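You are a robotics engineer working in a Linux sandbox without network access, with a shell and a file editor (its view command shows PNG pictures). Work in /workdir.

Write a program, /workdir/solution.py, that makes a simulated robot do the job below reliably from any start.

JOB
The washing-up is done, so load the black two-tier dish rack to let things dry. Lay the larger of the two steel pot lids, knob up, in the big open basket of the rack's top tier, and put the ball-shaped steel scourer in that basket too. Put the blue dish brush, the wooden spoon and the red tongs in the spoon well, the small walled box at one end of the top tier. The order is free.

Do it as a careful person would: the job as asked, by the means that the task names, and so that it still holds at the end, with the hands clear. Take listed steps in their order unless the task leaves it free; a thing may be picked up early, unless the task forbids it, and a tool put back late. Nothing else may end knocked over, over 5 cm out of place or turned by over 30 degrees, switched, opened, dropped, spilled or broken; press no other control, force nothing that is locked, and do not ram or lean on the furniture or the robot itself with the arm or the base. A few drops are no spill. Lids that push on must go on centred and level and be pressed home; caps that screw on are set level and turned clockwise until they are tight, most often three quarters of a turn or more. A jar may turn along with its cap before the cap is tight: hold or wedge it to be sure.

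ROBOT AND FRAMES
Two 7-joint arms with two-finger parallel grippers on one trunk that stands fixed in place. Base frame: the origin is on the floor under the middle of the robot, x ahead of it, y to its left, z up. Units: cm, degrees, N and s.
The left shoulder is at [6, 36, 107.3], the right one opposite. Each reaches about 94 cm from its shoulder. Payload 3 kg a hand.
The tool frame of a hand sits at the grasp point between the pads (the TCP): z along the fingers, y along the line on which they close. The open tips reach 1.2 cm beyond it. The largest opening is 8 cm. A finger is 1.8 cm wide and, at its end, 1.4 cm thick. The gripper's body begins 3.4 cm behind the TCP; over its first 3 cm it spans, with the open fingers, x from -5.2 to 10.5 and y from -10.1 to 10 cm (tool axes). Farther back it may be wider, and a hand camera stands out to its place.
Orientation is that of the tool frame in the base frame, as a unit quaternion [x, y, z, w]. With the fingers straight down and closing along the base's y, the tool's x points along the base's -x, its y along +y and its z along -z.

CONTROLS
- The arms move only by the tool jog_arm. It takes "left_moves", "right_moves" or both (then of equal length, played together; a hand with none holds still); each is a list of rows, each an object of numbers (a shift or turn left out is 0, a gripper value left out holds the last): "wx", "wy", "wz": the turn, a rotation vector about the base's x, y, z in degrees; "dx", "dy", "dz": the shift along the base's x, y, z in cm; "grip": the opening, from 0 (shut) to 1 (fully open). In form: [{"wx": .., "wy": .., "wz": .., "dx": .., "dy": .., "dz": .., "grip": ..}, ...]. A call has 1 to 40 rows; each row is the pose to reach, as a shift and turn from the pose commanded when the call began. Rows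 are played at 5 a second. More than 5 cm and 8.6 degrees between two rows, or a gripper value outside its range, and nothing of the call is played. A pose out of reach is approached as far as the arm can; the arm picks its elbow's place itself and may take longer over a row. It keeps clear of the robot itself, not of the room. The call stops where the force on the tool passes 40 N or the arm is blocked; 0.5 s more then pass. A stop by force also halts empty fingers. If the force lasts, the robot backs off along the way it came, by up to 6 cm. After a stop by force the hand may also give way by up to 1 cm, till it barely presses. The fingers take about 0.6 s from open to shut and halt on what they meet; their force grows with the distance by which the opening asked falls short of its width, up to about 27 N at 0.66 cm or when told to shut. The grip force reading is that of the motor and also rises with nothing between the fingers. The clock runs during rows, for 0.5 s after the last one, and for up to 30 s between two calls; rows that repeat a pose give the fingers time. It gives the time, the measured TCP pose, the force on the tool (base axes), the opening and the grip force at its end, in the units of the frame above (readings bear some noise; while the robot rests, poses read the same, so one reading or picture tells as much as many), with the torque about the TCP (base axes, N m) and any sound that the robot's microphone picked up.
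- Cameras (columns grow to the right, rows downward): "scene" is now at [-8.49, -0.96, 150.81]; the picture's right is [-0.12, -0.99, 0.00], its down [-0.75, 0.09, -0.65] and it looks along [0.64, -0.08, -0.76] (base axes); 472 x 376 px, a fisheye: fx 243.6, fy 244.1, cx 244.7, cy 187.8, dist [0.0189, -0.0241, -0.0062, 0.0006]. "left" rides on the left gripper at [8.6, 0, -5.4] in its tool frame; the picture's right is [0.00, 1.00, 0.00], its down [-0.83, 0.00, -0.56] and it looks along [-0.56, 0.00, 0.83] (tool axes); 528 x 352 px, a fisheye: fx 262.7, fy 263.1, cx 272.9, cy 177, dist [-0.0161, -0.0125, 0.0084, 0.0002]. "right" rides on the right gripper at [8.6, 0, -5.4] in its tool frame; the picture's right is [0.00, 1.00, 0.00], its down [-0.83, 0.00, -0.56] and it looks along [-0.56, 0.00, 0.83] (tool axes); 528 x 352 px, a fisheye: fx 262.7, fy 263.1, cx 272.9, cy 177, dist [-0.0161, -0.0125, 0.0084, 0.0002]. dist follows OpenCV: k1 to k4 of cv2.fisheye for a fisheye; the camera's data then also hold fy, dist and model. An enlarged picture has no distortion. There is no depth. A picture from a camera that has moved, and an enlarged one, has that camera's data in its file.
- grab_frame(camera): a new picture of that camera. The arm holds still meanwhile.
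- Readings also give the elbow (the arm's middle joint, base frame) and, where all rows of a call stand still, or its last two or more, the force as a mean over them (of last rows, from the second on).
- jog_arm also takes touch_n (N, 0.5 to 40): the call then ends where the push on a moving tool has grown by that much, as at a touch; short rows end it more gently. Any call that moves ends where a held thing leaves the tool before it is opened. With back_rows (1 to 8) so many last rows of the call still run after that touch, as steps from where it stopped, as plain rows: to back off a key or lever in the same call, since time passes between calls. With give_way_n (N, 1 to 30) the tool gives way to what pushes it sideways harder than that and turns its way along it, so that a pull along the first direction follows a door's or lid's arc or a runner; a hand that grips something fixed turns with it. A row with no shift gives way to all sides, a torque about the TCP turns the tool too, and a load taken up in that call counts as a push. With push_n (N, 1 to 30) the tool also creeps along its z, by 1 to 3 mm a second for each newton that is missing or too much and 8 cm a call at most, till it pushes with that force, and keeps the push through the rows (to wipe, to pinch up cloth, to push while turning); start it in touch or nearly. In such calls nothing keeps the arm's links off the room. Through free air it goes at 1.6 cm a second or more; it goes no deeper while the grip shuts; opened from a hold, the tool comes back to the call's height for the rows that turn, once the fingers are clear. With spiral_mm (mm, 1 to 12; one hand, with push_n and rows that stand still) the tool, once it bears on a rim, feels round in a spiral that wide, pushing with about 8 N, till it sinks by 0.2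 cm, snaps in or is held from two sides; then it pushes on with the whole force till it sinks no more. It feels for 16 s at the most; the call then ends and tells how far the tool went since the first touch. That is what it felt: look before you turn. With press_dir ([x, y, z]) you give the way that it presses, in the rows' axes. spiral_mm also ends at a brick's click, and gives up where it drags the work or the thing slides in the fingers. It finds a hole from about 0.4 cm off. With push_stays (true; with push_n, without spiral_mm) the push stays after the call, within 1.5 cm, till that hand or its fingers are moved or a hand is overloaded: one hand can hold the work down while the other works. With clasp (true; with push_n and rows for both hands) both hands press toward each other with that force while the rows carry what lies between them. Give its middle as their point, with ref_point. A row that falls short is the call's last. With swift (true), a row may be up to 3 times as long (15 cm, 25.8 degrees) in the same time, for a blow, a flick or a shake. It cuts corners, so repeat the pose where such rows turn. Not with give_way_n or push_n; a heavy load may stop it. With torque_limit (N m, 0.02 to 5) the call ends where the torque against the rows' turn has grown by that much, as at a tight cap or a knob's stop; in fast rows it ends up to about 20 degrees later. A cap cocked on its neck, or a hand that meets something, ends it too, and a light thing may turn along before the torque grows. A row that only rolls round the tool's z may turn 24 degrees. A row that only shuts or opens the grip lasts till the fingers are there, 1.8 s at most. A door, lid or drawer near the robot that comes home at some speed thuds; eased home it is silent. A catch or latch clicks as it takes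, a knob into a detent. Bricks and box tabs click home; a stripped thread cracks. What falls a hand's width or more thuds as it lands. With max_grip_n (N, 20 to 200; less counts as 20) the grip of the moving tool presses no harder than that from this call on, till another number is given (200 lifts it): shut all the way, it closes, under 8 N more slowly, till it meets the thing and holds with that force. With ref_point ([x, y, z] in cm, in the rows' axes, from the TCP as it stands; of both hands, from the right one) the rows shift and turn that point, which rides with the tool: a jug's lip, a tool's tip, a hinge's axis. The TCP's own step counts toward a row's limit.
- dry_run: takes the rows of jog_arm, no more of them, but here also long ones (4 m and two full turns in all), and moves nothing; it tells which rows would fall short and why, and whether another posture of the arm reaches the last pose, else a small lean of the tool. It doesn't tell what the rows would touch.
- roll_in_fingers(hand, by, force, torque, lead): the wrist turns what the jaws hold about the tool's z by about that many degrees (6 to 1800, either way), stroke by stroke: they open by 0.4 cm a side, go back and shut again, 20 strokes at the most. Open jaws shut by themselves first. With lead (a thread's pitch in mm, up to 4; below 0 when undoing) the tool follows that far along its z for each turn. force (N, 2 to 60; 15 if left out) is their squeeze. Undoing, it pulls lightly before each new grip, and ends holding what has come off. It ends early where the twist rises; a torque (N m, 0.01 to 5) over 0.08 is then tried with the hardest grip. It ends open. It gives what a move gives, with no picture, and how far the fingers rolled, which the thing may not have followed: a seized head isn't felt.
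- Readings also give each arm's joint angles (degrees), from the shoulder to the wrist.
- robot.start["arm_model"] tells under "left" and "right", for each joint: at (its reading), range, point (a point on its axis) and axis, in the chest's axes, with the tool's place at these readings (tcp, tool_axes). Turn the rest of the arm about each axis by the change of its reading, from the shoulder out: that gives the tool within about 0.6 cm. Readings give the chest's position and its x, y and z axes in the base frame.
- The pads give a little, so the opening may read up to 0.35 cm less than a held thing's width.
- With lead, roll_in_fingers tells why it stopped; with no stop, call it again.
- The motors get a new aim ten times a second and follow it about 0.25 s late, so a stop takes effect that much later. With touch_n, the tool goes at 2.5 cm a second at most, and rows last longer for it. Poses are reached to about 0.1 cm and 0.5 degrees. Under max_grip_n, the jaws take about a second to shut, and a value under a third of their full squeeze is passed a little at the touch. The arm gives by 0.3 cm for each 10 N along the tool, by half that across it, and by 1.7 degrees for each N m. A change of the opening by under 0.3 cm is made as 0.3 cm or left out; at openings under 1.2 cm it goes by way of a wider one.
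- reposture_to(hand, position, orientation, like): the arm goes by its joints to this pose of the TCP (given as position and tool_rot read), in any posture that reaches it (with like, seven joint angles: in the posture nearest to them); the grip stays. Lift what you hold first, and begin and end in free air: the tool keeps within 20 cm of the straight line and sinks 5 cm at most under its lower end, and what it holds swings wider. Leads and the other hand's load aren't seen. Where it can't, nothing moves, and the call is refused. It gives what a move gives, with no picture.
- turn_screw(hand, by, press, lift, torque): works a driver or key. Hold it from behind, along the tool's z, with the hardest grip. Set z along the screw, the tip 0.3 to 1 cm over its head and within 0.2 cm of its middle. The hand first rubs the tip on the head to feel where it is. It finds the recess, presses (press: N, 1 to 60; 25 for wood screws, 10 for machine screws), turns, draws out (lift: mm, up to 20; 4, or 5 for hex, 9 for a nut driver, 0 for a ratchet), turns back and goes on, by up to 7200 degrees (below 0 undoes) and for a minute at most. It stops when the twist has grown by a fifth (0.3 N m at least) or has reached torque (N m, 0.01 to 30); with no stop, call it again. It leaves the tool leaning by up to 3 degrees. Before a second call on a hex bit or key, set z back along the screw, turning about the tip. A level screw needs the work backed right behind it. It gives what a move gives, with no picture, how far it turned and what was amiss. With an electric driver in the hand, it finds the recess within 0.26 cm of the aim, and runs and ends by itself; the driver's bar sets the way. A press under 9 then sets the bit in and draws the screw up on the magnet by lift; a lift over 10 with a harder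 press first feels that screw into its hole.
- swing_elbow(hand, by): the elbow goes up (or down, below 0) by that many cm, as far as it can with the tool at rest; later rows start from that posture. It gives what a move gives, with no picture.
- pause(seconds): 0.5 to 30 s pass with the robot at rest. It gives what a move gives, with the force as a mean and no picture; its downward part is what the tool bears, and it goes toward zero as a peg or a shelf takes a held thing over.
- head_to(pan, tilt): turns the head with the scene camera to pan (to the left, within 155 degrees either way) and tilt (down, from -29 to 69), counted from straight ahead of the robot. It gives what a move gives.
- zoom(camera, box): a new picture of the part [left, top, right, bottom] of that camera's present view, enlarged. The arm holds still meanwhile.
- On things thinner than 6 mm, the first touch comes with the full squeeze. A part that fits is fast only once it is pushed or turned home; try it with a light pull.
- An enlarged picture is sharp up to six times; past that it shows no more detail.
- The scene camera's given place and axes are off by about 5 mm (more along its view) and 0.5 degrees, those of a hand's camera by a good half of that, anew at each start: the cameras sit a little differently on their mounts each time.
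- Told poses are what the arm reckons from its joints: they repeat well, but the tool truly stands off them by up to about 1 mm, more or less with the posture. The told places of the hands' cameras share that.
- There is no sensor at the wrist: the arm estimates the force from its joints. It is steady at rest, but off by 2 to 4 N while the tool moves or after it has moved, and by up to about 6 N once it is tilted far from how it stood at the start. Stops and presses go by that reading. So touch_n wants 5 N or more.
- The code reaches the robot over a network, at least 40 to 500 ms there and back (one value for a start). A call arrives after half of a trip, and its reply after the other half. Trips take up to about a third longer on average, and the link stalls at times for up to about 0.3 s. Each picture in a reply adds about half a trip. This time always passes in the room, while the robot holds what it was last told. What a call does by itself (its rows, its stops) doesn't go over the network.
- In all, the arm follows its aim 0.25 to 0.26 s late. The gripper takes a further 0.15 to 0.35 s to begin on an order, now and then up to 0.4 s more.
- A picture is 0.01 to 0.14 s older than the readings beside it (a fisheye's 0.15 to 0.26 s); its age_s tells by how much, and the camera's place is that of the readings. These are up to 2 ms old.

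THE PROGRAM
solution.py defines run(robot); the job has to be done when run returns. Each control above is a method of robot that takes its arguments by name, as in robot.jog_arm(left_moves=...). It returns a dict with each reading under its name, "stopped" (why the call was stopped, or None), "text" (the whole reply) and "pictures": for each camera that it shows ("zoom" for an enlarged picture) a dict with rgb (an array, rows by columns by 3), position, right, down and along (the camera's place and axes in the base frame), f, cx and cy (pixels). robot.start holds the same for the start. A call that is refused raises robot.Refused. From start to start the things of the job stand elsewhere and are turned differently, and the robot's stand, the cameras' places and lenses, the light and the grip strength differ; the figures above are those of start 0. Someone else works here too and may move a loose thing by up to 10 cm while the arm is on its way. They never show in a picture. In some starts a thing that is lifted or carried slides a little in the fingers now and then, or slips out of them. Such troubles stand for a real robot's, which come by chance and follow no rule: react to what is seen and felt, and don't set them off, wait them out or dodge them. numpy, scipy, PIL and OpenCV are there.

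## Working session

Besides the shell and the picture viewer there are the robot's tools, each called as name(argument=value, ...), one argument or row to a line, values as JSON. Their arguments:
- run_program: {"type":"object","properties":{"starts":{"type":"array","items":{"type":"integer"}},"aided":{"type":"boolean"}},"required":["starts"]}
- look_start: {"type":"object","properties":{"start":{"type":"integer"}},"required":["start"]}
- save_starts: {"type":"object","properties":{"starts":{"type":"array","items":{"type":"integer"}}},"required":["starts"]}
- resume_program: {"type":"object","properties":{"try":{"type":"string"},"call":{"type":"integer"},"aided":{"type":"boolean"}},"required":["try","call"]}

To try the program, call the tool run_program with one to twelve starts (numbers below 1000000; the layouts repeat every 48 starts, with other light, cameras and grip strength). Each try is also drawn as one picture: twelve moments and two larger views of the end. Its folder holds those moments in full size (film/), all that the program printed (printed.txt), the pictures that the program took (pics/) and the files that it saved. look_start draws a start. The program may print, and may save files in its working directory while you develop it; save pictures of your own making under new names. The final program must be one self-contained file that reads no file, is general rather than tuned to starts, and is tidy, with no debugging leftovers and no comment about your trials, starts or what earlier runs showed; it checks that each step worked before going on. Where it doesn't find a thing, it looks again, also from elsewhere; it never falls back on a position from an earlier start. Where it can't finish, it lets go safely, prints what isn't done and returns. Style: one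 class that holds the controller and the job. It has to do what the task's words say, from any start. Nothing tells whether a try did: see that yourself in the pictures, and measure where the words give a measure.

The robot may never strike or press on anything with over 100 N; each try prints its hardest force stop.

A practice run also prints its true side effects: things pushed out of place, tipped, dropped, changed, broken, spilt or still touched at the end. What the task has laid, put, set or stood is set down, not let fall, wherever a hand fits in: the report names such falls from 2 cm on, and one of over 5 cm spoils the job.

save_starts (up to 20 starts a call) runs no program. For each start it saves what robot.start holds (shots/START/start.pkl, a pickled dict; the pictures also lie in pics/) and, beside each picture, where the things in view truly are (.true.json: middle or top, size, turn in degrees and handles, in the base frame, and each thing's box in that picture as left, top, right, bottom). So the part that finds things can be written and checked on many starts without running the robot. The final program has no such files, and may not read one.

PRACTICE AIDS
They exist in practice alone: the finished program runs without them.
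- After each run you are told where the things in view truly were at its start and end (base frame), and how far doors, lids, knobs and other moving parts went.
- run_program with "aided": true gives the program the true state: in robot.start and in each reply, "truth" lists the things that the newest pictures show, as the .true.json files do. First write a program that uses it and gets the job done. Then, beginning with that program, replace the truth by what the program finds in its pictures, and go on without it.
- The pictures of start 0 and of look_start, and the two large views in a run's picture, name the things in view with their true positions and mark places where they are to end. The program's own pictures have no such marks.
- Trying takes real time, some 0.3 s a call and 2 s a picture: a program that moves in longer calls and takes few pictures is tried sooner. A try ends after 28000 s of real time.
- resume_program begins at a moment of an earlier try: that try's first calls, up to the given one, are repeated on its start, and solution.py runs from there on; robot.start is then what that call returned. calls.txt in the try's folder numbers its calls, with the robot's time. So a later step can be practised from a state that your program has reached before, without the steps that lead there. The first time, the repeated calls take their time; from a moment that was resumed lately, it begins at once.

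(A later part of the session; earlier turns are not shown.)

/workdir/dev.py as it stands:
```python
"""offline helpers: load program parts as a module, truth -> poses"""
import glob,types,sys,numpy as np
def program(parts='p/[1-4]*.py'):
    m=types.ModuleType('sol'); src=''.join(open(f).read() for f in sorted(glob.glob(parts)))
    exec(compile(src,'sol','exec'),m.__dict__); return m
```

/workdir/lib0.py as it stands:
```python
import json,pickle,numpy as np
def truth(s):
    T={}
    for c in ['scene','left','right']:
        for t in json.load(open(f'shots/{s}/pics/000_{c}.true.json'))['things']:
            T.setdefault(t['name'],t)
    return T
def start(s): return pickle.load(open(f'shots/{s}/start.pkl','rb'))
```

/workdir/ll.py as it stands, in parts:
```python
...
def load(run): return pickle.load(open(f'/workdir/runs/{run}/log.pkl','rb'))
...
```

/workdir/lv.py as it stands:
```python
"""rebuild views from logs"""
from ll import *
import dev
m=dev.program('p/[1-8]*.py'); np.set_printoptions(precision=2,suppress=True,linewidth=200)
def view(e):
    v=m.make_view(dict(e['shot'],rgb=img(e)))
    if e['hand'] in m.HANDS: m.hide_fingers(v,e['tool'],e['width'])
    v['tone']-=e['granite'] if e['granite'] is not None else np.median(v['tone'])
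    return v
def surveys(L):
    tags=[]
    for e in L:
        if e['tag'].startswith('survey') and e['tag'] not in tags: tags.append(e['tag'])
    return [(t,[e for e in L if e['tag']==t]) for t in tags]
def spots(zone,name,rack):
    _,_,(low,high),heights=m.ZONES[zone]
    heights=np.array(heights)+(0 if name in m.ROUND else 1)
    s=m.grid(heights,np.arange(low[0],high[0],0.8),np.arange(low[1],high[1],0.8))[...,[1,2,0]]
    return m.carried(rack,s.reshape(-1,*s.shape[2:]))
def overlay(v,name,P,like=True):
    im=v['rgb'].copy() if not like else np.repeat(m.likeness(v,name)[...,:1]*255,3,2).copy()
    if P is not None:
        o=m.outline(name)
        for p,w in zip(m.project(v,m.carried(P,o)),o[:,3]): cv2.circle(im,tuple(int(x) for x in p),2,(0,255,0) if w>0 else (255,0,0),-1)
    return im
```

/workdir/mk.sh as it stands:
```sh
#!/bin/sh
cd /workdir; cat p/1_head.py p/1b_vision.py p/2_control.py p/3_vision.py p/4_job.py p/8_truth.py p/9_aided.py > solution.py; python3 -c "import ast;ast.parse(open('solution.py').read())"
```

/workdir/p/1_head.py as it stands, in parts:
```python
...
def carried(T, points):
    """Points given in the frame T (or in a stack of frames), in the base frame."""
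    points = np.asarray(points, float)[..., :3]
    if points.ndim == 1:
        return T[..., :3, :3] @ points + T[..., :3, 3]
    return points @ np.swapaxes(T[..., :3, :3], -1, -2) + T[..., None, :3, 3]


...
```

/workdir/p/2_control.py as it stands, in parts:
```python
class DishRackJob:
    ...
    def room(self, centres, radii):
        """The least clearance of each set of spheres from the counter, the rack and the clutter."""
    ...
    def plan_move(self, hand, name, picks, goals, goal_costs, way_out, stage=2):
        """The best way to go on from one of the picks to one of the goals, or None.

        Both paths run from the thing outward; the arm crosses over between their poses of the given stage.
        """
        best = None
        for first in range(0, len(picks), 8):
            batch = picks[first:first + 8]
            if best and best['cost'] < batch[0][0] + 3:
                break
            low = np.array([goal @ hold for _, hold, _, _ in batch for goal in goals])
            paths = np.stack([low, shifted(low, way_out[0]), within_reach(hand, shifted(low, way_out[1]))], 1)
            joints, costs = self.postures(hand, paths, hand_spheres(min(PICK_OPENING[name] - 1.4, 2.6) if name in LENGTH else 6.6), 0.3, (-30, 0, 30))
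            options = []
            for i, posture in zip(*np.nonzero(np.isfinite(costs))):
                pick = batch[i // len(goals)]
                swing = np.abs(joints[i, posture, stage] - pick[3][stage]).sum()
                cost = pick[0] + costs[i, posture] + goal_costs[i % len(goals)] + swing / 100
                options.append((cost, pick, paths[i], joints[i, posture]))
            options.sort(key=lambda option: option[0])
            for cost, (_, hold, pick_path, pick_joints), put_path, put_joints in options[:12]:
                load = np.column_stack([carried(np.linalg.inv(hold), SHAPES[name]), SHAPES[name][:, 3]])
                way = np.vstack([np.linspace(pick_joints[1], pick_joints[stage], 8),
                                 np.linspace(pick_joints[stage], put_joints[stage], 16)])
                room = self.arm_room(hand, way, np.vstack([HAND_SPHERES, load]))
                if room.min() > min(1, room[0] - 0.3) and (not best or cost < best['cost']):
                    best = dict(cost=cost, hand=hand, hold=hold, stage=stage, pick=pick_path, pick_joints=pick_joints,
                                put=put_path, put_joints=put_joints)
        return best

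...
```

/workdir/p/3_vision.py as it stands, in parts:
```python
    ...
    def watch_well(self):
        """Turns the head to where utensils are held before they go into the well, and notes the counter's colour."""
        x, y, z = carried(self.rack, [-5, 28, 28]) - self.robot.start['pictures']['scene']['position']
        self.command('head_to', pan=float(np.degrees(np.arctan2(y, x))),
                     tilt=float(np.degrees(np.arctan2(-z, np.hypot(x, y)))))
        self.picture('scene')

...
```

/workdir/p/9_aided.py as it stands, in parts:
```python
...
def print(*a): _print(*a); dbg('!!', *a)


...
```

```bash
cd /workdir; for wo in "4, 23" "6, 25" "2, 22"; do sed -i "s/way_out = \[\[0.2 \* inward, 1, 4.5\], \[0.3 \* inward, .*\]\]/way_out = [[0.2 * inward, 1, 4.5], [0.3 * inward, $wo]]/" p/2_control.py; echo $wo; (python3 t8.py brush 0 1 3 5 7 8 > a.txt &  python3 t8.py brush 16 24 43 14 29 32 > b.txt; wait); cat a.txt b.txt | cut -c1-150; done
```

```text
4, 23
0 [0. 0.] dish brush   left m1.0 cost 6.9 0.2s DIRECT room 2.2 2.8 hold [18.9  0.1  0.7] z [ 0.2  0.1 -1. ] [ 0.2  0.8 -0.5] 
1 [-0. -5.] dish brush   left m1.0 cost 12.1 0.3s DIRECT room 1.7 2.2 hold [17.4  0.1  0.6] z [ 0.2  0.1 -1. ] [ 0.4  0.8 -0.5] 
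3 [5. 0.] dish brush   left m1.0 cost 9.9 0.4s DIRECT room 2.0 2.5 hold [18.9  0.1  0.7] z [ 0.2  0.1 -1. ] [ 0.4  0.8 -0.5] 
5 [-0.  0.] dish brush   left m1.0 cost 7.2 0.2s DIRECT room 2.1 2.8 hold [18.9  0.1  0.7] z [ 0.2  0.1 -1. ] [ 0.2  0.8 -0.5] 
7 [5. 0.] dish brush   left m1.0 cost 9.6 0.3s DIRECT room 2.1 2.5 hold [18.9  0.1  0.7] z [ 0.2  0.1 -1. ] [ 0.4  0.8 -0.5] 
8 [5. 5.] dish brush   left m1.0 cost 7.2 0.2s DIRECT room 2.0 2.8 hold [18.9  0.1  0.7] z [ 0.2  0.1 -1. ] [ 0.2  0.8 -0.5] 
16 [-0. -5.] dish brush   left m1.0 cost 12.1 0.3s DIRECT room 1.7 2.2 hold [17.4  0.1  0.6] z [ 0.2  0.1 -1. ] [ 0.4  0.8 -0.5] 
24 [ 0. -5.] dish brush   left m1.0 cost 11.8 0.4s DIRECT room 1.8 2.2 hold [17.4  0.1  0.6] z [ 0.2  0.1 -1. ] [ 0.4  0.8 -0.5] 
43 [ 5. -5.] dish brush   left m1.0 cost 13.8 0.3s DIRECT room 1.1 2.4 hold [17.6  0.1  0.7] z [ 0.2 -0.2 -1. ] [ 0.4  0.6 -0.7] 
14 [ 5. -5.] dish brush   left m1.0 cost 8.2 0.7s DIRECT room 4.8 2.6 hold [19.1  0.2  0.9] z [ 0.2  0.2 -1. ] [ 0.4  0.6 -0.7] 
29 [0. 0.] dish brush   left m1.0 cost 16.6 0.1s DIRECT room 1.1 3.3 hold [20.6 -0.2  1. ] z [ 0.2  0.2 -1. ] [ 0.1  0.6 -0.8] 
32 [0. 0.] dish brush   left m1.0 cost 5.7 0.5s DIRECT room 4.6 2.5 hold [19.1  0.   0.3] z [ 0.4  0.  -0.9] [ 0.1  0.5 -0.9] 
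6, 25
0 [0. 0.] dish brush   left m1.0 cost 6.9 0.2s DIRECT room 2.2 2.8 hold [18.9  0.1  0.7] z [ 0.2  0.1 -1. ] [ 0.2  0.8 -0.5] 
1 [-0. -5.] dish brush   left m1.0 cost 9.8 0.3s DIRECT room 2.1 2.5 hold [18.9  0.1  0.7] z [ 0.2  0.1 -1. ] [ 0.4  0.8 -0.5] 
3 [5. 0.] dish brush   left m1.0 cost 9.9 0.4s DIRECT room 2.0 2.5 hold [18.9  0.1  0.7] z [ 0.2  0.1 -1. ] [ 0.4  0.8 -0.5] 
5 [-0.  0.] dish brush   left m1.0 cost 7.2 0.2s DIRECT room 2.1 2.8 hold [18.9  0.1  0.7] z [ 0.2  0.1 -1. ] [ 0.2  0.8 -0.5] 
7 [5. 0.] dish brush   left m1.0 cost 9.6 0.3s DIRECT room 2.1 2.5 hold [18.9  0.1  0.7] z [ 0.2  0.1 -1. ] [ 0.4  0.8 -0.5] 
8 [5. 5.] dish brush   left m1.0 cost 7.2 0.2s DIRECT room 2.0 2.8 hold [18.9  0.1  0.7] z [ 0.2  0.1 -1. ] [ 0.2  0.8 -0.5] 
16 [-0. -5.] dish brush   left m1.0 cost 9.8 0.3s DIRECT room 2.1 2.5 hold [18.9  0.1  0.7] z [ 0.2  0.1 -1. ] [ 0.4  0.8 -0.5] 
24 [ 0. -5.] dish brush   left m1.0 cost 9.5 0.3s DIRECT room 2.2 2.5 hold [18.9  0.1  0.7] z [ 0.2  0.1 -1. ] [ 0.4  0.8 -0.5] 
43 [ 5. -5.] dish brush   left m1.0 cost 13.3 0.3s DIRECT room 1.5 2.7 hold [20.5  0.2  0.9] z [ 0.2 -0.1 -1. ] [ 0.4  0.7 -0.6] 
14 [ 5. -5.] dish brush   left m1.0 cost 8.3 0.6s DIRECT room 4.8 2.6 hold [19.1  0.2  0.9] z [ 0.2  0.2 -1. ] [ 0.4  0.6 -0.7] 
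29 [0. 0.] dish brush   left m1.0 cost 16.7 0.1s DIRECT room 1.1 3.3 hold [20.6 -0.2  1. ] z [ 0.2  0.2 -1. ] [ 0.1  0.6 -0.8] 
32 [0. 0.] dish brush   left m1.0 cost 5.8 0.5s DIRECT room 4.6 2.5 hold [19.1  0.   0.3] z [ 0.4  0.  -0.9] [ 0.1  0.5 -0.9] 
2, 22
0 [0. 0.] dish brush   left m1.0 cost 9.6 0.3s DIRECT room 2.2 2.5 hold [18.9  0.1  0.7] z [ 0.2  0.1 -1. ] [ 0.4  0.8 -0.5] 
1 [-0. -5.] dish brush   left m1.0 cost 5.8 6.7s RELAY1 room 1.5 4.8 hold [15.   0.   0.4] z [ 0.2  0.2 -1. ] [-0.   0.2 -1. ] (array([76.6, 22.2]), a
3 [5. 0.] dish brush   left m1.0 cost 11.4 0.4s DIRECT room 1.1 2.8 hold [17.6  0.1  0.7] z [ 0.2 -0.2 -1. ] [ 0.3  0.6 -0.7] 
5 [-0.  0.] dish brush   left m1.0 cost 9.9 0.3s DIRECT room 2.1 2.5 hold [18.9  0.1  0.7] z [ 0.2  0.1 -1. ] [ 0.4  0.8 -0.5] 
7 [5. 0.] dish brush   left m1.0 cost 11.2 0.4s DIRECT room 1.1 2.8 hold [17.6  0.1  0.7] z [ 0.2 -0.2 -1. ] [ 0.3  0.6 -0.7] 
8 [5. 5.] dish brush   left m1.0 cost 7.3 0.2s DIRECT room 2.0 2.8 hold [18.9  0.1  0.7] z [ 0.2  0.1 -1. ] [ 0.2  0.8 -0.5] 
16 [-0. -5.] dish brush   left m1.0 cost 5.8 6.8s RELAY1 room 1.5 4.8 hold [15.   0.   0.4] z [ 0.2  0.2 -1. ] [-0.   0.2 -1. ] (array([76.6, 22.2]), 
24 [ 0. -5.] dish brush   left m1.0 cost 5.5 6.5s RELAY1 room 1.6 4.8 hold [15.   0.   0.4] z [ 0.2  0.2 -1. ] [-0.   0.2 -1. ] (array([76.6, 22.2]), 
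43 [ 5. -5.] dish brush   left m1.0 cost 5.8 6.9s RELAY1 room 1.8 4.9 hold [15.1  0.   0.5] z [ 0.2 -0.4 -0.9] [ 0.4 -0.1 -0.9] (array([76.6, 22.2]), 
14 [ 5. -5.] dish brush   left m1.0 cost 8.2 0.7s DIRECT room 4.8 2.6 hold [19.1  0.2  0.9] z [ 0.2  0.2 -1. ] [ 0.4  0.6 -0.7] 
29 [0. 0.] dish brush   left m1.0 cost 16.6 0.1s DIRECT room 1.1 3.3 hold [20.6 -0.2  1. ] z [ 0.2  0.2 -1. ] [ 0.1  0.6 -0.8] 
32 [0. 0.] dish brush   left m1.0 cost 5.7 0.6s DIRECT room 4.6 2.5 hold [19.1  0.   0.3] z [ 0.4  0.  -0.9] [ 0.1  0.5 -0.9] 
```

```bash
cd /workdir; python3 - <<'E'
s=open('p/2_control.py').read()
import re
s=re.sub(r"way_out = \[\[0.2 \* inward, 1, 4.5\], \[0.3 \* inward, .*\]\]","way_out = [[0.2 * inward, 1, 4.5], [0.3 * inward, 7, 16 + 4.5 * len(beside)]]",s)
s=s.replace("""                if room.min() > min(1, room[0] - 0.3) and""","""                cost += max(3 - room[4:].min(), 0) ** 2
                if room.min() > min(1, room[0] - 0.3) and""")
open('p/2_control.py','w').write(s)
s=open('p/3_vision.py').read()
s=s.replace("carried(self.rack, [-5, 28, 28])","carried(self.rack, [-5, 28, 36])")
open('p/3_vision.py','w').write(s)
E
for n in brush tongs spoon; do (python3 t8.py $n $(seq 0 23) > a.txt &  python3 t8.py $n $(seq 24 47) > b.txt; wait); cat a.txt b.txt > t8_$n.txt; echo $n; grep -c DIRECT t8_$n.txt; grep -v DIRECT t8_$n.txt | cut -c1-110; grep DIRECT t8_$n.txt | sed 's/.*cost \([0-9.]*\).*/\1/' | tr '\n' ' '; echo; done
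```

```text
brush
45
12 [-0. -5.] dish brush   left m1.0 cost 13.0 1.7s PUSH [88.3 22.5] [80.9 22.5] [ 0.5 -0.2 -0.9] 1.6
17 [-0.  0.] dish brush   left m1.0 cost 10.7 1.9s PUSH [87.1 20.8] [79.7 21.6] [ 0.2 -0.2 -1. ] 1.6
40 [ 0. -5.] dish brush   left m1.0 cost 17.6 1.6s PUSH [90.7 44.9] [76.8 43.3] [ 0.5  0.2 -0.9] 1.2
7.2 10.6 7.2 10.0 10.0 7.5 7.5 9.7 7.2 7.5 7.5 12.7 7.2 8.2 7.2 10.6 10.6 7.2 7.2 7.5 7.2 7.5 10.3 7.5 7.2 7.5 10.0 16.7 7.2 7.2 5.7 7.2 10.6 7.5 7.2 9.7 9.7 7.5 7.5 10.6 13.7 7.5 7.5 7.2 7.2 
tongs
39
7 [5. 0.] tongs        right m1.0 cost 8.0 3.5s RELAY1 room 1.5 2.5 hold [11.9 -1.7  0.3] z [ 0.   0.2 -1. ] [
14 [ 5. -5.] tongs        right m1.0 cost 10.2 3.3s RELAY1 room 2.4 1.8 hold [11.9 -1.7  0.7] z [-0.1  0.3 -0.
19 [0. 0.] tongs        right m1.0 cost 16.6 2.0s PUSH [ 57.9 -53.8] [ 57.8 -58.1] [-0.1  0.7 -0.7] 1.5
23 [-0.  0.] tongs        right m0.2 cost 24.6 3.9s PUSH [ 53.6 -52.8] [ 56.6 -63. ] [-0.   0.7 -0.7] 0.4
24 [ 0. -5.] tongs        right m0.2 cost 24.6 3.9s PUSH [ 59.1 -52.8] [ 62.5 -62.9] [ 0.1  0.7 -0.7] 0.5
30 [5. 5.] tongs        right m1.0 cost 12.6 3.8s RELAY1 room 1.7 2.5 hold [11.7 -1.6  0.9] z [ 0.3  0.3 -0.9]
33 [0. 0.] tongs        right m1.0 cost 15.4 2.0s PUSH [ 62.4 -54.4] [ 62.5 -58.7] [-0.1  0.5 -0.9] 1.5
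3.1 15.6 8.3 3.7 9.0 10.4 8.8 9.0 12.4 9.2 4.1 9.7 11.6 9.0 2.2 8.8 4.1 10.4 10.3 9.4 11.9 8.3 9.0 9.0 9.0 3.1 3.2 10.6 8.1 5.9 2.1 9.2 3.6 7.8 6.0 8.4 8.5 8.7 2.0 
spoon
48
4.4 5.2 4.4 5.1 5.1 4.5 4.5 5.0 3.7 4.5 4.5 4.8 5.2 4.4 7.1 4.4 4.9 4.5 5.2 4.4 4.2 4.5 4.4 4.5 5.1 4.5 4.4 4.5 5.1 4.3 4.6 4.4 4.4 4.4 5.2 4.5 4.4 5.3 5.0 4.5 5.5 4.5 5.2 7.1 4.5 4.1 4.4 6.5 
```

```bash
cd /workdir; ./mk.sh
```

```text
(no output)
```

run_program(
  starts=[3,11,14,17,24,40],
  aided=true,
)

```text
start 3: the program ran to its end; ended at 417 s after 221 calls; force stops 0; side effects: none; picture: runs/017_start3/film.png
truly, at the start (base frame, cm): large steel lid middle [67.2, 17.2, 88.9], turned -95.0 degrees; dish rack top basket top [69.3, -31.5, 103.6], turned 180.0 degrees; steel scourer middle [74.6, 37.1, 87.7], turned -8.0 degrees; dish brush middle [86.0, 31.0, 88.0], turned -88.0 degrees; dish rack spoon well top [63.9, -9.8, 103.6], turned 180.0 degrees; wooden spoon middle [70.0, 45.0, 86.8], turned 180.0 degrees; tongs middle [68.5, -56.6, 87.5], turned -13.0 degrees
truly, at the end (base frame, cm): large steel lid middle [69.1, -28.1, 111.1], turned -126.0 degrees; dish rack top basket top [69.0, -31.7, 103.6], turned 180.0 degrees; steel scourer middle [69.0, -41.8, 105.3], turned -86.0 degrees; dish brush middle [60.6, -7.0, 112.0], turned -71.0 degrees; dish rack spoon well top [63.8, -9.9, 103.5], turned 180.0 degrees; wooden spoon middle [58.3, -4.7, 112.9], turned -79.0 degrees; tongs middle [64.9, -5.0, 113.0], turned 94.0 degrees
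truly, parts that move: kettle lid turns from 0 (shut) to 82 (open) degrees: -0 at the start, -0 to -0 on the way, -0 at the end; kettle switch turns from 0 (shut) to 14 (open) degrees: 0 at the start, 0 to 0 on the way, 0 at the end; kitchen scale tare button slides from 0 (shut) to 2 (open) mm: -0 at the start, -0 to -0 on the way, -0 at the end; top drawer slides from 0 (shut) to 515 (open) mm: -0 at the start, -0 to -0 on the way, -0 at the end
The rack is loaded.

start 11: the program ran to its end; ended at 382 s after 221 calls; force stops 0; side effects: none; picture: runs/017_start11/film.png
truly, at the start (base frame, cm): large steel lid middle [66.2, 10.5, 88.9], turned -173.0 degrees; dish rack top basket top [64.4, -36.5, 103.6], turned -180.0 degrees; steel scourer middle [61.7, 30.2, 87.7], turned -132.0 degrees; dish brush middle [84.2, 28.4, 88.0], turned -89.0 degrees; dish rack spoon well top [59.0, -14.8, 103.6], turned -180.0 degrees; wooden spoon middle [62.1, 41.1, 86.8], turned -180.0 degrees; tongs middle [69.9, -60.4, 87.5], turned -167.0 degrees
truly, at the end (base frame, cm): large steel lid middle [64.2, -33.4, 111.1], turned 157.0 degrees; dish rack top basket top [64.0, -36.5, 103.6], turned 180.0 degrees; steel scourer middle [64.2, -47.4, 105.7], turned -109.0 degrees; dish brush middle [56.8, -11.7, 112.2], turned -80.0 degrees; dish rack spoon well top [58.7, -14.8, 103.5], turned 180.0 degrees; wooden spoon middle [54.9, -9.5, 113.0], turned -91.0 degrees; tongs middle [60.3, -9.9, 112.9], turned 94.0 degrees; dish rack middle [62.2, -29.5, 99.7], turned 180.0 degrees
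truly, parts that move: kettle lid turns from 0 (shut) to 82 (open) degrees: -0 at the start, -0 to -0 on the way, -0 at the end; kitchen scale tare button slides from 0 (shut) to 2 (open) mm: -0 at the start, -0 to -0 on the way, -0 at the end; kettle switch turns from 0 (shut) to 14 (open) degrees: 0 at the start, 0 to 0 on the way, 0 at the end; top drawer slides from 0 (shut) to 515 (open) mm: -0 at the start, -0 to -0 on the way, -0 at the end; right low cupboard door turns from 0 (shut) to 108 (open) degrees: 0 at the start, 0 to 0 on the way, 0 at the end
scourer: it is not in the fingers (opening 0.0 cm)
The rack is loaded.

start 14: the program ran to its end; ended at 483 s after 284 calls; force stops 0; side effects: brush was dropped, not set down; picture: runs/017_start14/film.png
truly, at the start (base frame, cm): large steel lid middle [65.2, 9.3, 88.9], turned 15.0 degrees; dish rack top basket top [69.4, -36.5, 103.6], turned -180.0 degrees; steel scourer middle [63.7, 48.5, 87.7], turned 77.0 degrees; dish brush middle [80.1, 30.3, 88.0], turned 13.0 degrees; dish rack spoon well top [64.0, -14.8, 103.6], turned -180.0 degrees; wooden spoon middle [70.0, 40.0, 86.8], turned 180.0 degrees; tongs middle [76.2, -61.2, 87.5], turned 16.0 degrees; dish rack middle [67.5, -29.4, 99.7], turned -180.0 degrees
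truly, at the end (base frame, cm): large steel lid middle [68.5, -32.5, 111.1], turned -12.0 degrees; dish rack top basket top [69.1, -36.5, 103.6], turned 180.0 degrees; steel scourer middle [69.1, -46.7, 105.3], turned -25.0 degrees; dish brush middle [61.1, -12.2, 111.6], turned -67.0 degrees; dish rack spoon well top [63.8, -14.8, 103.5], turned 180.0 degrees; wooden spoon middle [58.2, -9.7, 112.8], turned -82.0 degrees; tongs middle [65.0, -10.1, 112.8], turned 95.0 degrees
truly, parts that move: kitchen scale tare button slides from 0 (shut) to 2 (open) mm: -0 at the start, -0 to -0 on the way, -0 at the end; kettle lid turns from 0 (shut) to 82 (open) degrees: -0 at the start, -0 to -0 on the way, -0 at the end; kettle switch turns from 0 (shut) to 14 (open) degrees: 0 at the start, 0 to 0 on the way, 0 at the end; top drawer slides from 0 (shut) to 515 (open) mm: -0 at the start, -0 to -0 on the way, -0 at the end; induction plate heat dial turns from 210 (shut) to 0 (open) degrees: 210 at the start, 210 to 210 on the way, 210 at the end; right low cupboard door turns from 0 (shut) to 108 (open) degrees: 0 at the start, 0 to 0 on the way, 0 at the end
wooden spoon: it is not in the fingers (opening 0.0 cm)
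dish brush: reposture_to was refused: it found no way there; nothing moved
The rack is loaded.

start 17: the program ran to its end; ended at 614 s after 330 calls; force stops 0; side effects: none; picture: runs/017_start17/film.png
truly, at the start (base frame, cm): large steel lid middle [58.5, 15.6, 88.9], turned 93.0 degrees; dish rack top basket top [64.3, -31.5, 103.6], turned 180.0 degrees; steel scourer middle [67.0, 34.1, 87.7], turned -106.0 degrees; dish brush middle [84.7, 32.6, 88.0], turned 85.0 degrees; dish rack spoon well top [58.9, -9.8, 103.6], turned 180.0 degrees; wooden spoon middle [65.0, 45.0, 86.8], turned 180.0 degrees; tongs middle [65.5, -58.5, 87.5], turned 180.0 degrees; dish rack middle [62.5, -24.5, 99.7], turned 180.0 degrees
truly, at the end (base frame, cm): large steel lid middle [64.5, -28.6, 111.1], turned 79.0 degrees; dish rack top basket top [64.2, -31.6, 103.6], turned 180.0 degrees; steel scourer middle [64.4, -42.5, 105.7], turned -105.0 degrees; dish brush middle [57.4, -7.1, 112.9], turned -82.0 degrees; wooden spoon middle [55.6, -4.4, 113.0], turned -96.0 degrees; tongs middle [60.3, -5.1, 112.9], turned 92.0 degrees
truly, parts that move: kettle lid turns from 0 (shut) to 82 (open) degrees: -0 at the start, -0 to -0 on the way, -0 at the end; kitchen scale tare button slides from 0 (shut) to 2 (open) mm: -0 at the start, -0 to -0 on the way, -0 at the end; kettle switch turns from 0 (shut) to 14 (open) degrees: 0 at the start, 0 to 0 on the way, 0 at the end; top drawer slides from 0 (shut) to 515 (open) mm: -0 at the start, -0 to -0 on the way, -0 at the end; right low cupboard door turns from 0 (shut) to 108 (open) degrees: 0 at the start, 0 to 0 on the way, 0 at the end
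large lid: it is not in the fingers (opening 0.0 cm)
scourer: it is not in the fingers (opening 0.0 cm)
Not done: wooden spoon: it was not found

start 24: the program ran to its end; ended at 500 s after 239 calls; force stops 0; side effects: none; picture: runs/017_start24/film.png
truly, at the start (base frame, cm): large steel lid middle [64.1, 8.5, 88.9], turned -177.0 degrees; dish rack top basket top [64.4, -36.5, 103.6], turned -180.0 degrees; steel scourer middle [66.9, 29.6, 87.7], turned -30.0 degrees; dish brush middle [81.0, 26.0, 88.0], turned -88.0 degrees; dish rack spoon well top [59.0, -14.8, 103.6], turned -180.0 degrees; wooden spoon middle [65.0, 40.0, 86.8], turned 180.0 degrees; tongs middle [68.6, -58.0, 87.5], turned -175.0 degrees; dish rack middle [62.5, -29.4, 99.7], turned -180.0 degrees
truly, at the end (base frame, cm): large steel lid middle [64.4, -32.9, 111.1], turned 150.0 degrees; dish rack top basket top [64.2, -36.5, 103.6], turned 180.0 degrees; steel scourer middle [64.3, -46.6, 105.3], turned -76.0 degrees; dish brush middle [57.0, -11.7, 112.2], turned -82.0 degrees; dish rack spoon well top [58.8, -14.8, 103.5], turned 180.0 degrees; wooden spoon middle [55.1, -9.5, 113.0], turned -92.0 degrees; tongs middle [60.4, -9.9, 113.0], turned 95.0 degrees; dish rack middle [62.3, -29.5, 99.7], turned 180.0 degrees
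truly, parts that move: kettle lid turns from 0 (shut) to 82 (open) degrees: -0 at the start, -0 to -0 on the way, -0 at the end; kitchen scale tare button slides from 0 (shut) to 2 (open) mm: -0 at the start, -0 to -0 on the way, -0 at the end; kettle switch turns from 0 (shut) to 14 (open) degrees: 0 at the start, 0 to 0 on the way, 0 at the end; top drawer slides from 0 (shut) to 515 (open) mm: -0 at the start, -0 to -0 on the way, -0 at the end
scourer: the left hand met something on its way
The rack is loaded.

start 40: the program ran to its end; ended at 425 s after 238 calls; force stops 0; side effects: none; picture: runs/017_start40/film.png
truly, at the start (base frame, cm): large steel lid middle [64.0, 12.0, 88.9], turned 180.0 degrees; dish rack top basket top [64.4, -36.5, 103.6], turned -180.0 degrees; steel scourer middle [64.7, 30.3, 87.7], turned 70.0 degrees; dish brush middle [86.9, 28.5, 88.0], turned -92.0 degrees; dish rack spoon well top [59.0, -14.8, 103.6], turned -180.0 degrees; wooden spoon middle [63.1, 44.7, 86.8], turned -159.0 degrees; tongs middle [65.5, -63.5, 87.5], turned 180.0 degrees
truly, at the end (base frame, cm): large steel lid middle [64.3, -33.1, 111.1], turned 149.0 degrees; dish rack top basket top [64.0, -36.6, 103.6], turned 180.0 degrees; steel scourer middle [64.0, -46.8, 105.3], turned -2.0 degrees; dish brush middle [57.0, -11.6, 112.3], turned -78.0 degrees; dish rack spoon well top [58.7, -14.8, 103.5], turned 180.0 degrees; wooden spoon middle [53.1, -9.7, 112.8], turned -80.0 degrees; tongs middle [60.0, -10.1, 112.8], turned 94.0 degrees; dish rack middle [62.1, -29.5, 99.7], turned 180.0 degrees
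truly, parts that move: kettle lid turns from 0 (shut) to 82 (open) degrees: -0 at the start, -0 to -0 on the way, -0 at the end; kitchen scale tare button slides from 0 (shut) to 2 (open) mm: -0 at the start, -0 to -0 on the way, -0 at the end; kettle switch turns from 0 (shut) to 14 (open) degrees: 0 at the start, 0 to 0 on the way, 0 at the end; top drawer slides from 0 (shut) to 515 (open) mm: -0 at the start, -0 to -0 on the way, -0 at the end; right low cupboard door turns from 0 (shut) to 108 (open) degrees: 0 at the start, 0 to 0 on the way, 0 at the end; induction plate heat dial turns from 210 (shut) to 0 (open) degrees: 210 at the start, 210 to 210 on the way, 210 at the end
scourer: it is no longer where it was seen
The rack is loaded.
```

```bash
cd /workdir; for s in 14 17; do echo == $s; cut -c1-200 runs/017_start$s/debug.txt | tail -n 52; done
```

```text
== 14
#11 t=14 rack [ 68.5 -30.4  -0.4] true [ 68.7 -29.9] -180.0
#22 t=28 found large lid [-3.6 39.6  0. ] dir [0. 0. 1.] roll 0 err [-0. -0.  0.]
   plan right direct m 1.0 cost 0.9 hold [0. 0. 5.] z [ 0.  0. -1.] put [ 69.5 -34.  112.6] 0s
   hover [ 0.2 -0.3  0. ] err [ 0.2 -0.3  0. ]
   #35 jog_ t=58 [69.45, -34.05, 113.25] w4.02 touch
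#47 t=72 found large lid [ 1.  -4.5 22.1] dir [-0.  0.  1.] roll 0 err [-0.2 -0.6 -0.2] STOWED [ 1.1 -3.7 25.1] 2
#56 t=86 found scourer [-5.6 79.3  0. ] dir [0. 0. 1.] roll 0 err [-0.   0.5  0. ]
   plan left relay m 1.0 cost 1.0 hold [0.  0.  2.1] z [ 0.  0. -1.] put [67.8  8.6 88.1] 8s
   hover [-0.  -0.6  0. ] err [-0.1 -0.1  0. ]
   #69 jog_ t=119 [67.84, 8.66, 88.16] w3.78 touch
   opened 3.78 -> 8.0 0.2 y [ 0.5 -0.9  0. ]
#82 t=136 found scourer [-1.  38.7  0. ] dir [0. 0. 1.] roll 0 err [-0.1 -0.4  0. ]
   plan right direct m 1.0 cost 6.9 hold [0.  0.  2.1] z [ 0.  0. -1.] put [ 69.  -47.8 107.6] 1s
   hover [0.2 0.8 0. ] err [0.1 0.4 0. ]
   opened 3.47 -> 7.84 0.0 y [-1.  0. -0.]
#108 t=184 found scourer [  0.6 -17.   18.6] dir [0. 0. 1.] roll 0 err [-0.6 -0.7  1.1] STOWED [  1.1 -16.3  19.3] 0
#117 t=196 found wooden spoon [ 0.9 70.2  0.6] dir [ 1. -0.  0.] roll 0 err [ 0.1 -0.3  0. ]
   plan left direct m 1.0 cost 11.9 hold [19.4 -0.   1. ] z [-0.4  0.  -0.9] put [ 59.9  -7.1 117.4] 0s
   hover [0.4 0.  0. ] err [ 0.5 -0.3  0. ]
   #128 jog_ t=217 [74.6, 39.68, 93.8] w0.0 the held thing left the tool; the commanded p
!! wooden spoon: it is not in the fingers (opening 0.0 cm)
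#142 t=236 found wooden spoon [ 0.9 70.1  0.6] dir [ 1. -0.  0.] roll 0 err [-0.1 -0.2  0. ]
   plan left direct m 1.0 cost 11.3 hold [21.4 -0.   1. ] z [-0.4  0.  -0.9] put [ 60.   -5.6 118.8] 0s
   hover [ 0.3 -0.2  0. ] err [ 0.2 -0.4  0. ]
   held w 1.1 foot moved [-0.2  0.   3. ] err [0.  0.  0.2] err [ 0.  -0.9 -1.1]
#172 t=294 found wooden spoon [-8.2 20.4 26.6] dir [-0.   0.7  0.7] roll 0 err [-0.2 -0.6  0.2] STOWED [-8.3 20.6 26.8] 39
#180 t=301 found tongs [  8.6 -32.8   1.5] dir [1.  0.3 0. ] roll 0 err [ 0.3 -0.5  0. ]
   plan right relay m 0.2 cost 17.8 hold [5.8 0.  0.6] z [ 0.2  0.2 -0.9] put [ 57.5 -71.2  88.1] 5s
   hover [0.  0.1 0. ] err [ 0.3 -0.4  0. ]
#204 t=359 found tongs [ -2.  -41.7   1.5] dir [ 1. -0.  0.] roll 180 err [ 0.2 -0.5  0.4]
   plan right direct m 1.0 cost 2.6 hold [18.3  2.4  0.1] z [-0.1  0.  -1. ] put [ 69.   -7.5 116.8] 0s
   hover [-0.  0.  0.] err [ 0.1 -0.5  0.4]
   held w 0.36 foot moved [ 0.1 -0.   0.9] err [ 0.1 -0.3  0.5] err [ 0.1 -0.2  0.1]
   #217 jog_ t=392 [68.87, -7.11, 117.03] w0.36 touch
#229 t=407 found tongs [-1.9 20.  26.4] dir [-0.   0.8  0.6] roll 0 err [ 0.1 -0.3 -0.4] STOWED [-3.5 20.7 27.1] 39
#239 t=421 found dish brush [10.9 60.6  1.9] dir [-1.  -0.2 -0.1] roll 0 err [-0.1 -0.2 -0. ]
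   plan left direct m 1.0 cost 12.8 hold [18.9  0.1  0.7] z [-0.1  0.1 -1. ] put [ 62.2  -9.  119. ] 1s
   hover [-0.3 -0.   0. ] err [-0.4 -0.2 -0. ]
!! dish brush: reposture_to was refused: it found no way there; nothing moved
   #254 jog_ t=447 [59.27, 1.8, 143.97] w3.81  heard: thud
#283 t=476 found dish brush [-7.7 17.7 26.4] dir [-0.1  0.9  0.5] roll -90 err [0.2 0.1 0.1] STOWED [-7.3 18.1 25.6] 101
!! The rack is loaded.
== 17
#11 t=15 rack [ 63.9 -25.3   0.1] true [ 63.6 -24.9] 180.0
#22 t=30 found large lid [-5.2 41.2  0. ] dir [0. 0. 1.] roll 0 err [0.  0.3 0. ]
   plan right direct m 1.0 cost 1.2 hold [0. 0. 5.] z [ 0.  0. -1.] put [ 64.9 -28.9 112.6] 0s
   hover [ 1.  -1.1  0. ] err [-4.5  0.5 -0.1]
!! large lid: it is not in the fingers (opening 0.0 cm)
#41 t=65 found large lid [ 4.4 39.1  0. ] dir [0. 0. 1.] roll 0 err [-0.   0.3  0. ]
   plan right direct m 1.0 cost 4.2 hold [0. 0. 5.] z [ 0.3  0.1 -1. ] put [ 64.9 -28.9 112.6] 0s
   hover [-0.  -0.2  0. ] err [-0.   0.1  0. ]
   #56 jog_ t=101 [64.86, -28.97, 113.32] w4.02 touch
#70 t=122 rack [ 63.6 -25.2  -0.6] true [ 63.6 -24.9] 180.0
#70 t=122 found large lid [ 1.4 -4.1 22.3] dir [-0.  0.  1.] roll 0 err [-0.  -0.3 -0.1] STOWED [ 1.3 -3.7 25.2] 0
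#79 t=135 found scourer [ 2.7 59.4  0. ] dir [0. 0. 1.] roll 0 err [-0.  0.  0.]
   plan left relay m 1.0 cost 0.3 hold [0.  0.  2.1] z [ 0.  0. -1.] put [63.  13.8 88.1] 7s
   hover [-0. -0.  0.] err [-0.1  0.   0. ]
   #88 jog_ t=158 [66.93, 34.15, 95.02] w0.0 the held thing left the tool; the commanded p
!! scourer: it is not in the fingers (opening 0.0 cm)
#100 t=175 found scourer [ 0.5 55.7  0. ] dir [0. 0. 1.] roll 0 err [0.1 0.2 0. ]
   plan left relay m 1.0 cost 0.5 hold [0.  0.  2.1] z [ 0.  0. -1.] put [63.  13.8 88.1] 7s
   hover [ 0.2 -0.3  0. ] err [ 0.3 -0.1  0. ]
   #112 jog_ t=207 [63.01, 13.84, 88.12] w3.86 touch
   opened 3.86 -> 8.0 0.0 y [ 1. -0.  0.]
#125 t=226 found scourer [-1.3 38.9  0. ] dir [0. 0. 1.] roll 0 err [-0.3 -0.2  0. ]
   plan right direct m 1.0 cost 7.9 hold [0.  0.  2.1] z [ 0.  0. -1.] put [ 64.2 -42.6 107.6] 1s
   hover [0.4 0.6 0. ] err [0.2 0.4 0. ]
   opened 3.82 -> 7.76 0.0 y [-1.  0. -0.]
#151 t=279 found scourer [  0.9 -17.9  18.6] dir [0. 0. 1.] roll 0 err [-0.3 -0.7  0.6] STOWED [  1.2 -17.2  19.7] 6
#160 t=293 found wooden spoon [ 0.5 70.3  0.6] dir [ 1. -0.  0.] roll 0 err [-0.2  0.2  0. ]
   plan left direct m 1.0 cost 4.2 hold [21.   0.   0.7] z [ 0.  0. -1.] put [ 55.4  -0.7 118.2] 0s
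   hover [-0.3 -0.3  0. ] err [-0.5 -0.1  0. ]
   held w 1.09 foot moved [ 0.7 -0.  -1. ] err [-0.  -0.3 -0.3] err [-0.   0.2  0.2]
#189 t=354 found wooden spoon [-8.4 19.8 26.4] dir [0.  0.8 0.6] roll 180 err [ 0.2 -0.6 -0.4] STOWED [-8.5 20.4 26.8] 39
#197 t=364 found tongs [  3.  -32.2   1.5] dir [-1. -0.  0.] roll 180 err [-0.2 -0.5  0. ]
   plan right direct m 1.0 cost 8.8 hold [18.1 -2.4 -0.9] z [-0.2  0.3 -0.9] put [ 59.6  -3.4 117.3] 0s
   hover [ 0.2 -0.   0. ] err [ 0.  -0.5  0. ]
   held w 0.35 foot moved [0.1 0.  1.2] err [ 0.  -0.7  0.6] err [-0.  -0.2  0.5]
   #211 jog_ t=403 [59.4, -3.1, 117.95] w0.35 touch
#224 t=421 rack [ 63.5 -25.2  -1.1] true [ 63.5 -25. ] 180.0
#224 t=421 found tongs [-2.  20.7 27.7] dir [-0.   0.9  0.5] roll 0 err [ 0.1 -0.2  0.1] STOWED [-3.6 21.3 27.9] 28
#234 t=436 found dish brush [20.  58.1  1.9] dir [-0.1 -1.  -0.1] roll 0 err [-0.2  0.1 -0. ]
   plan left push m 1.0 cost 14.3 hold [0. 0. 0.] z [ 0.7 -0.1 -0.7] 2s
   hover [ 0.2 -0.1  0. ] err [-0.  0. -0.]
#257 t=482 found dish brush [16.3 59.1  1.9] dir [-0.5 -0.8 -0.1] roll 0 err [-0.2  0.  -0. ]
   plan left direct m 1.0 cost 3.6 hold [19.1  0.   0.3] z [ 0.2  0.3 -0.9] put [ 58.1  -3.2 118.9] 0s
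   hover [0.1 0.2 0. ] err [-0.2  0.3 -0. ]
   held w 2.46 foot moved [-0.7 -0.   0.1] err [ 0.  -0.2 -0.2] err [ 0.  -0.7 -0.7]
   #272 jog_ t=526 [58.07, -2.83, 119.53] w2.42 touch
#284 t=545 found dish brush [-6.9 17.8 28.2] dir [-0.   0.9  0.5] roll 180 err [-0.1  0.   0.5] STOWED [-6.4 18.1 26.9] 43
#329 t=610 NOT FOUND wooden spoon [55.6, -4.4, 113.0]
!! Not done: wooden spoon: it was not found
```

```bash
cd /workdir; sed -n '240,258p' runs/017_start14/calls.txt | cut -c1-420; cat runs/017_start14/printed.txt | head; cat v13.py | head -40
```

```text
240 423.2 s reposture_to
241 424.5 s reposture_to
242 425.9 s jog_arm
243 429.7 s jog_arm
244 429.8 s zoom
245 430.9 s jog_arm
246 433.3 s jog_arm
247 434.7 s jog_arm
248 436.1 s jog_arm
249 440.4 s jog_arm
250 442.9 s reposture_to
251 445.6 s jog_arm
252 447.1 s jog_arm
253 447.9 s jog_arm
254 448.7 s reposture_to
255 450.1 s jog_arm
256 451.9 s reposture_to
257 453.8 s reposture_to
258 453.9 s zoom
wooden spoon: it is not in the fingers (opening 0.0 cm)
dish brush: reposture_to was refused: it found no way there; nothing moved
The rack is loaded.
from lv import *
name=[n for n in m.THINGS if sys.argv[1] in n][0]; ims=[]
for arg in sys.argv[2:]:
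  run,tags=arg.split(':'); L=load(run)
  for t,E in surveys(L):
    if t.split()[2] not in tags.split(','): continue
    V=[view(e) for e in E]; P,r=m.locate(name,V,spots(t.split()[1],name,E[-1]['rack']))
    print(t,'%.2f'%r,(np.linalg.inv(E[-1]['rack'])@P)[:3,3])
    for like in (False,True):
      for v in V:
        x,y=m.project(v,m.carried(P,m.middle(name)+[0,0,2])).astype(int); w=50 if name==m.SCOURER else 120
        im=overlay(v,name,P if like else None,like); im=im if like else 255*(im/255)**0.7
        ims.append(cv2.resize(cv2.getRectSubPix(im,(2*w,2*w),(float(x),float(y))),(190,190)))
sheet(ims,8,'a.png',gamma=1)
```

View /workdir/runs/017_start17/film.png

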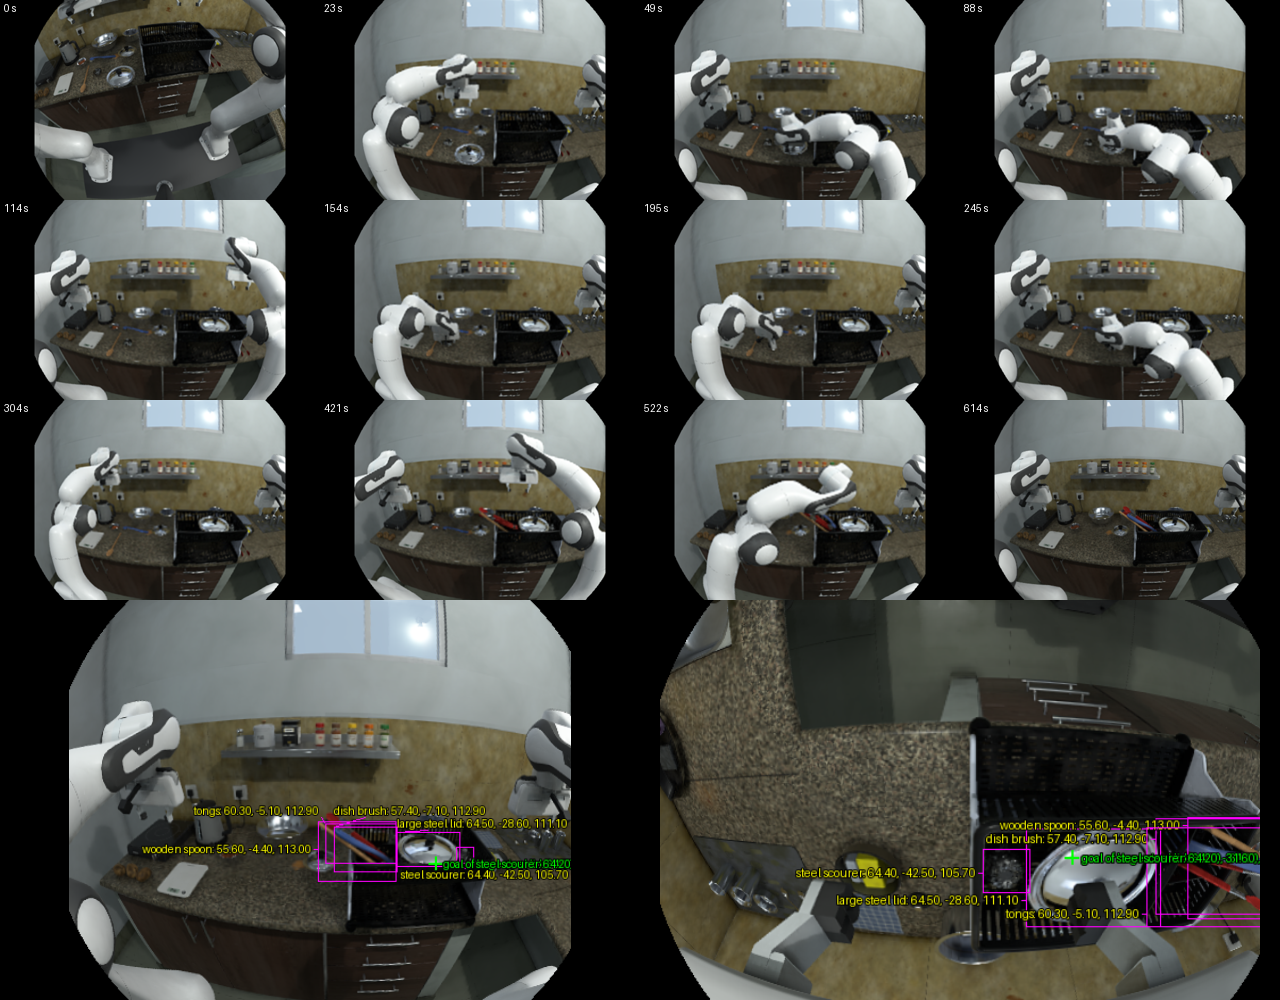

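```bash
cd /workdir; cat lv.py ll.py | head -60; python3 - <<'E'
import sys; sys.argv=['x']
from lv import *
L=load('017_start17')
print([t for t,E in surveys(L)])
E
```

```text
"""rebuild views from logs"""
from ll import *
import dev
m=dev.program('p/[1-8]*.py'); np.set_printoptions(precision=2,suppress=True,linewidth=200)
def view(e):
    v=m.make_view(dict(e['shot'],rgb=img(e)))
    if e['hand'] in m.HANDS: m.hide_fingers(v,e['tool'],e['width'])
    v['tone']-=e['granite'] if e['granite'] is not None else np.median(v['tone'])
    return v
def surveys(L):
    tags=[]
    for e in L:
        if e['tag'].startswith('survey') and e['tag'] not in tags: tags.append(e['tag'])
    return [(t,[e for e in L if e['tag']==t]) for t in tags]
def spots(zone,name,rack):
    _,_,(low,high),heights=m.ZONES[zone]
    heights=np.array(heights)+(0 if name in m.ROUND else 1)
    s=m.grid(heights,np.arange(low[0],high[0],0.8),np.arange(low[1],high[1],0.8))[...,[1,2,0]]
    return m.carried(rack,s.reshape(-1,*s.shape[2:]))
def overlay(v,name,P,like=True):
    im=v['rgb'].copy() if not like else np.repeat(m.likeness(v,name)[...,:1]*255,3,2).copy()
    if P is not None:
        o=m.outline(name)
        for p,w in zip(m.project(v,m.carried(P,o)),o[:,3]): cv2.circle(im,tuple(int(x) for x in p),2,(0,255,0) if w>0 else (255,0,0),-1)
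    return im
import pickle,sys,cv2,numpy as np
def load(run): return pickle.load(open(f'/workdir/runs/{run}/log.pkl','rb'))
def img(e): return cv2.imdecode(e['png'],cv2.IMREAD_COLOR)
def sheet(ims,cols,out,gamma=0.7,scale=1):
    ims=[(255*(np.clip(i,0,255)/255.)**gamma).astype(np.uint8) for i in ims]
    if scale!=1: ims=[cv2.resize(i,None,fx=scale,fy=scale,interpolation=cv2.INTER_AREA if scale<1 else cv2.INTER_CUBIC) for i in ims]
    h=max(i.shape[0] for i in ims); w=max(i.shape[1] for i in ims)
    S=np.zeros((h*((len(ims)-1)//cols+1),w*cols,3),np.uint8)
    for k,i in enumerate(ims): S[k//cols*h:k//cols*h+i.shape[0],k%cols*w:k%cols*w+i.shape[1]]=i if i.ndim==3 else i[...,None]
    cv2.imwrite(out,S[...,::-1])
if __name__=='__main__':
    L=load(sys.argv[1])
    if len(sys.argv)==2: print('; '.join(f"{i}:{e['tag']}#{e['n']}" for i,e in enumerate(L)))
    else: sheet([img(L[int(i)]) for i in sys.argv[2:]],3,'a.png',scale=0.8)
['survey rack 3', 'survey left 13', 'survey left 32', 'survey rack 59', 'survey left 70', 'survey left 90', 'survey left 115', 'survey rack 142', 'survey left 151', 'survey rack 180', 'survey right 189', 'survey rack 214', 'survey left 224', 'survey left 245', 'survey rack 275', 'survey left 284', 'survey right 294', 'survey rack 303', 'survey left 311', 'survey right 320']
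```

```bash
cd /workdir; python3 v13.py spoon 017_start17:275,303
```

```text
survey rack 275 0.37 [-8.69  9.15 17.51]
survey rack 303 0.37 [-8.53  9.47 17.2 ]
```

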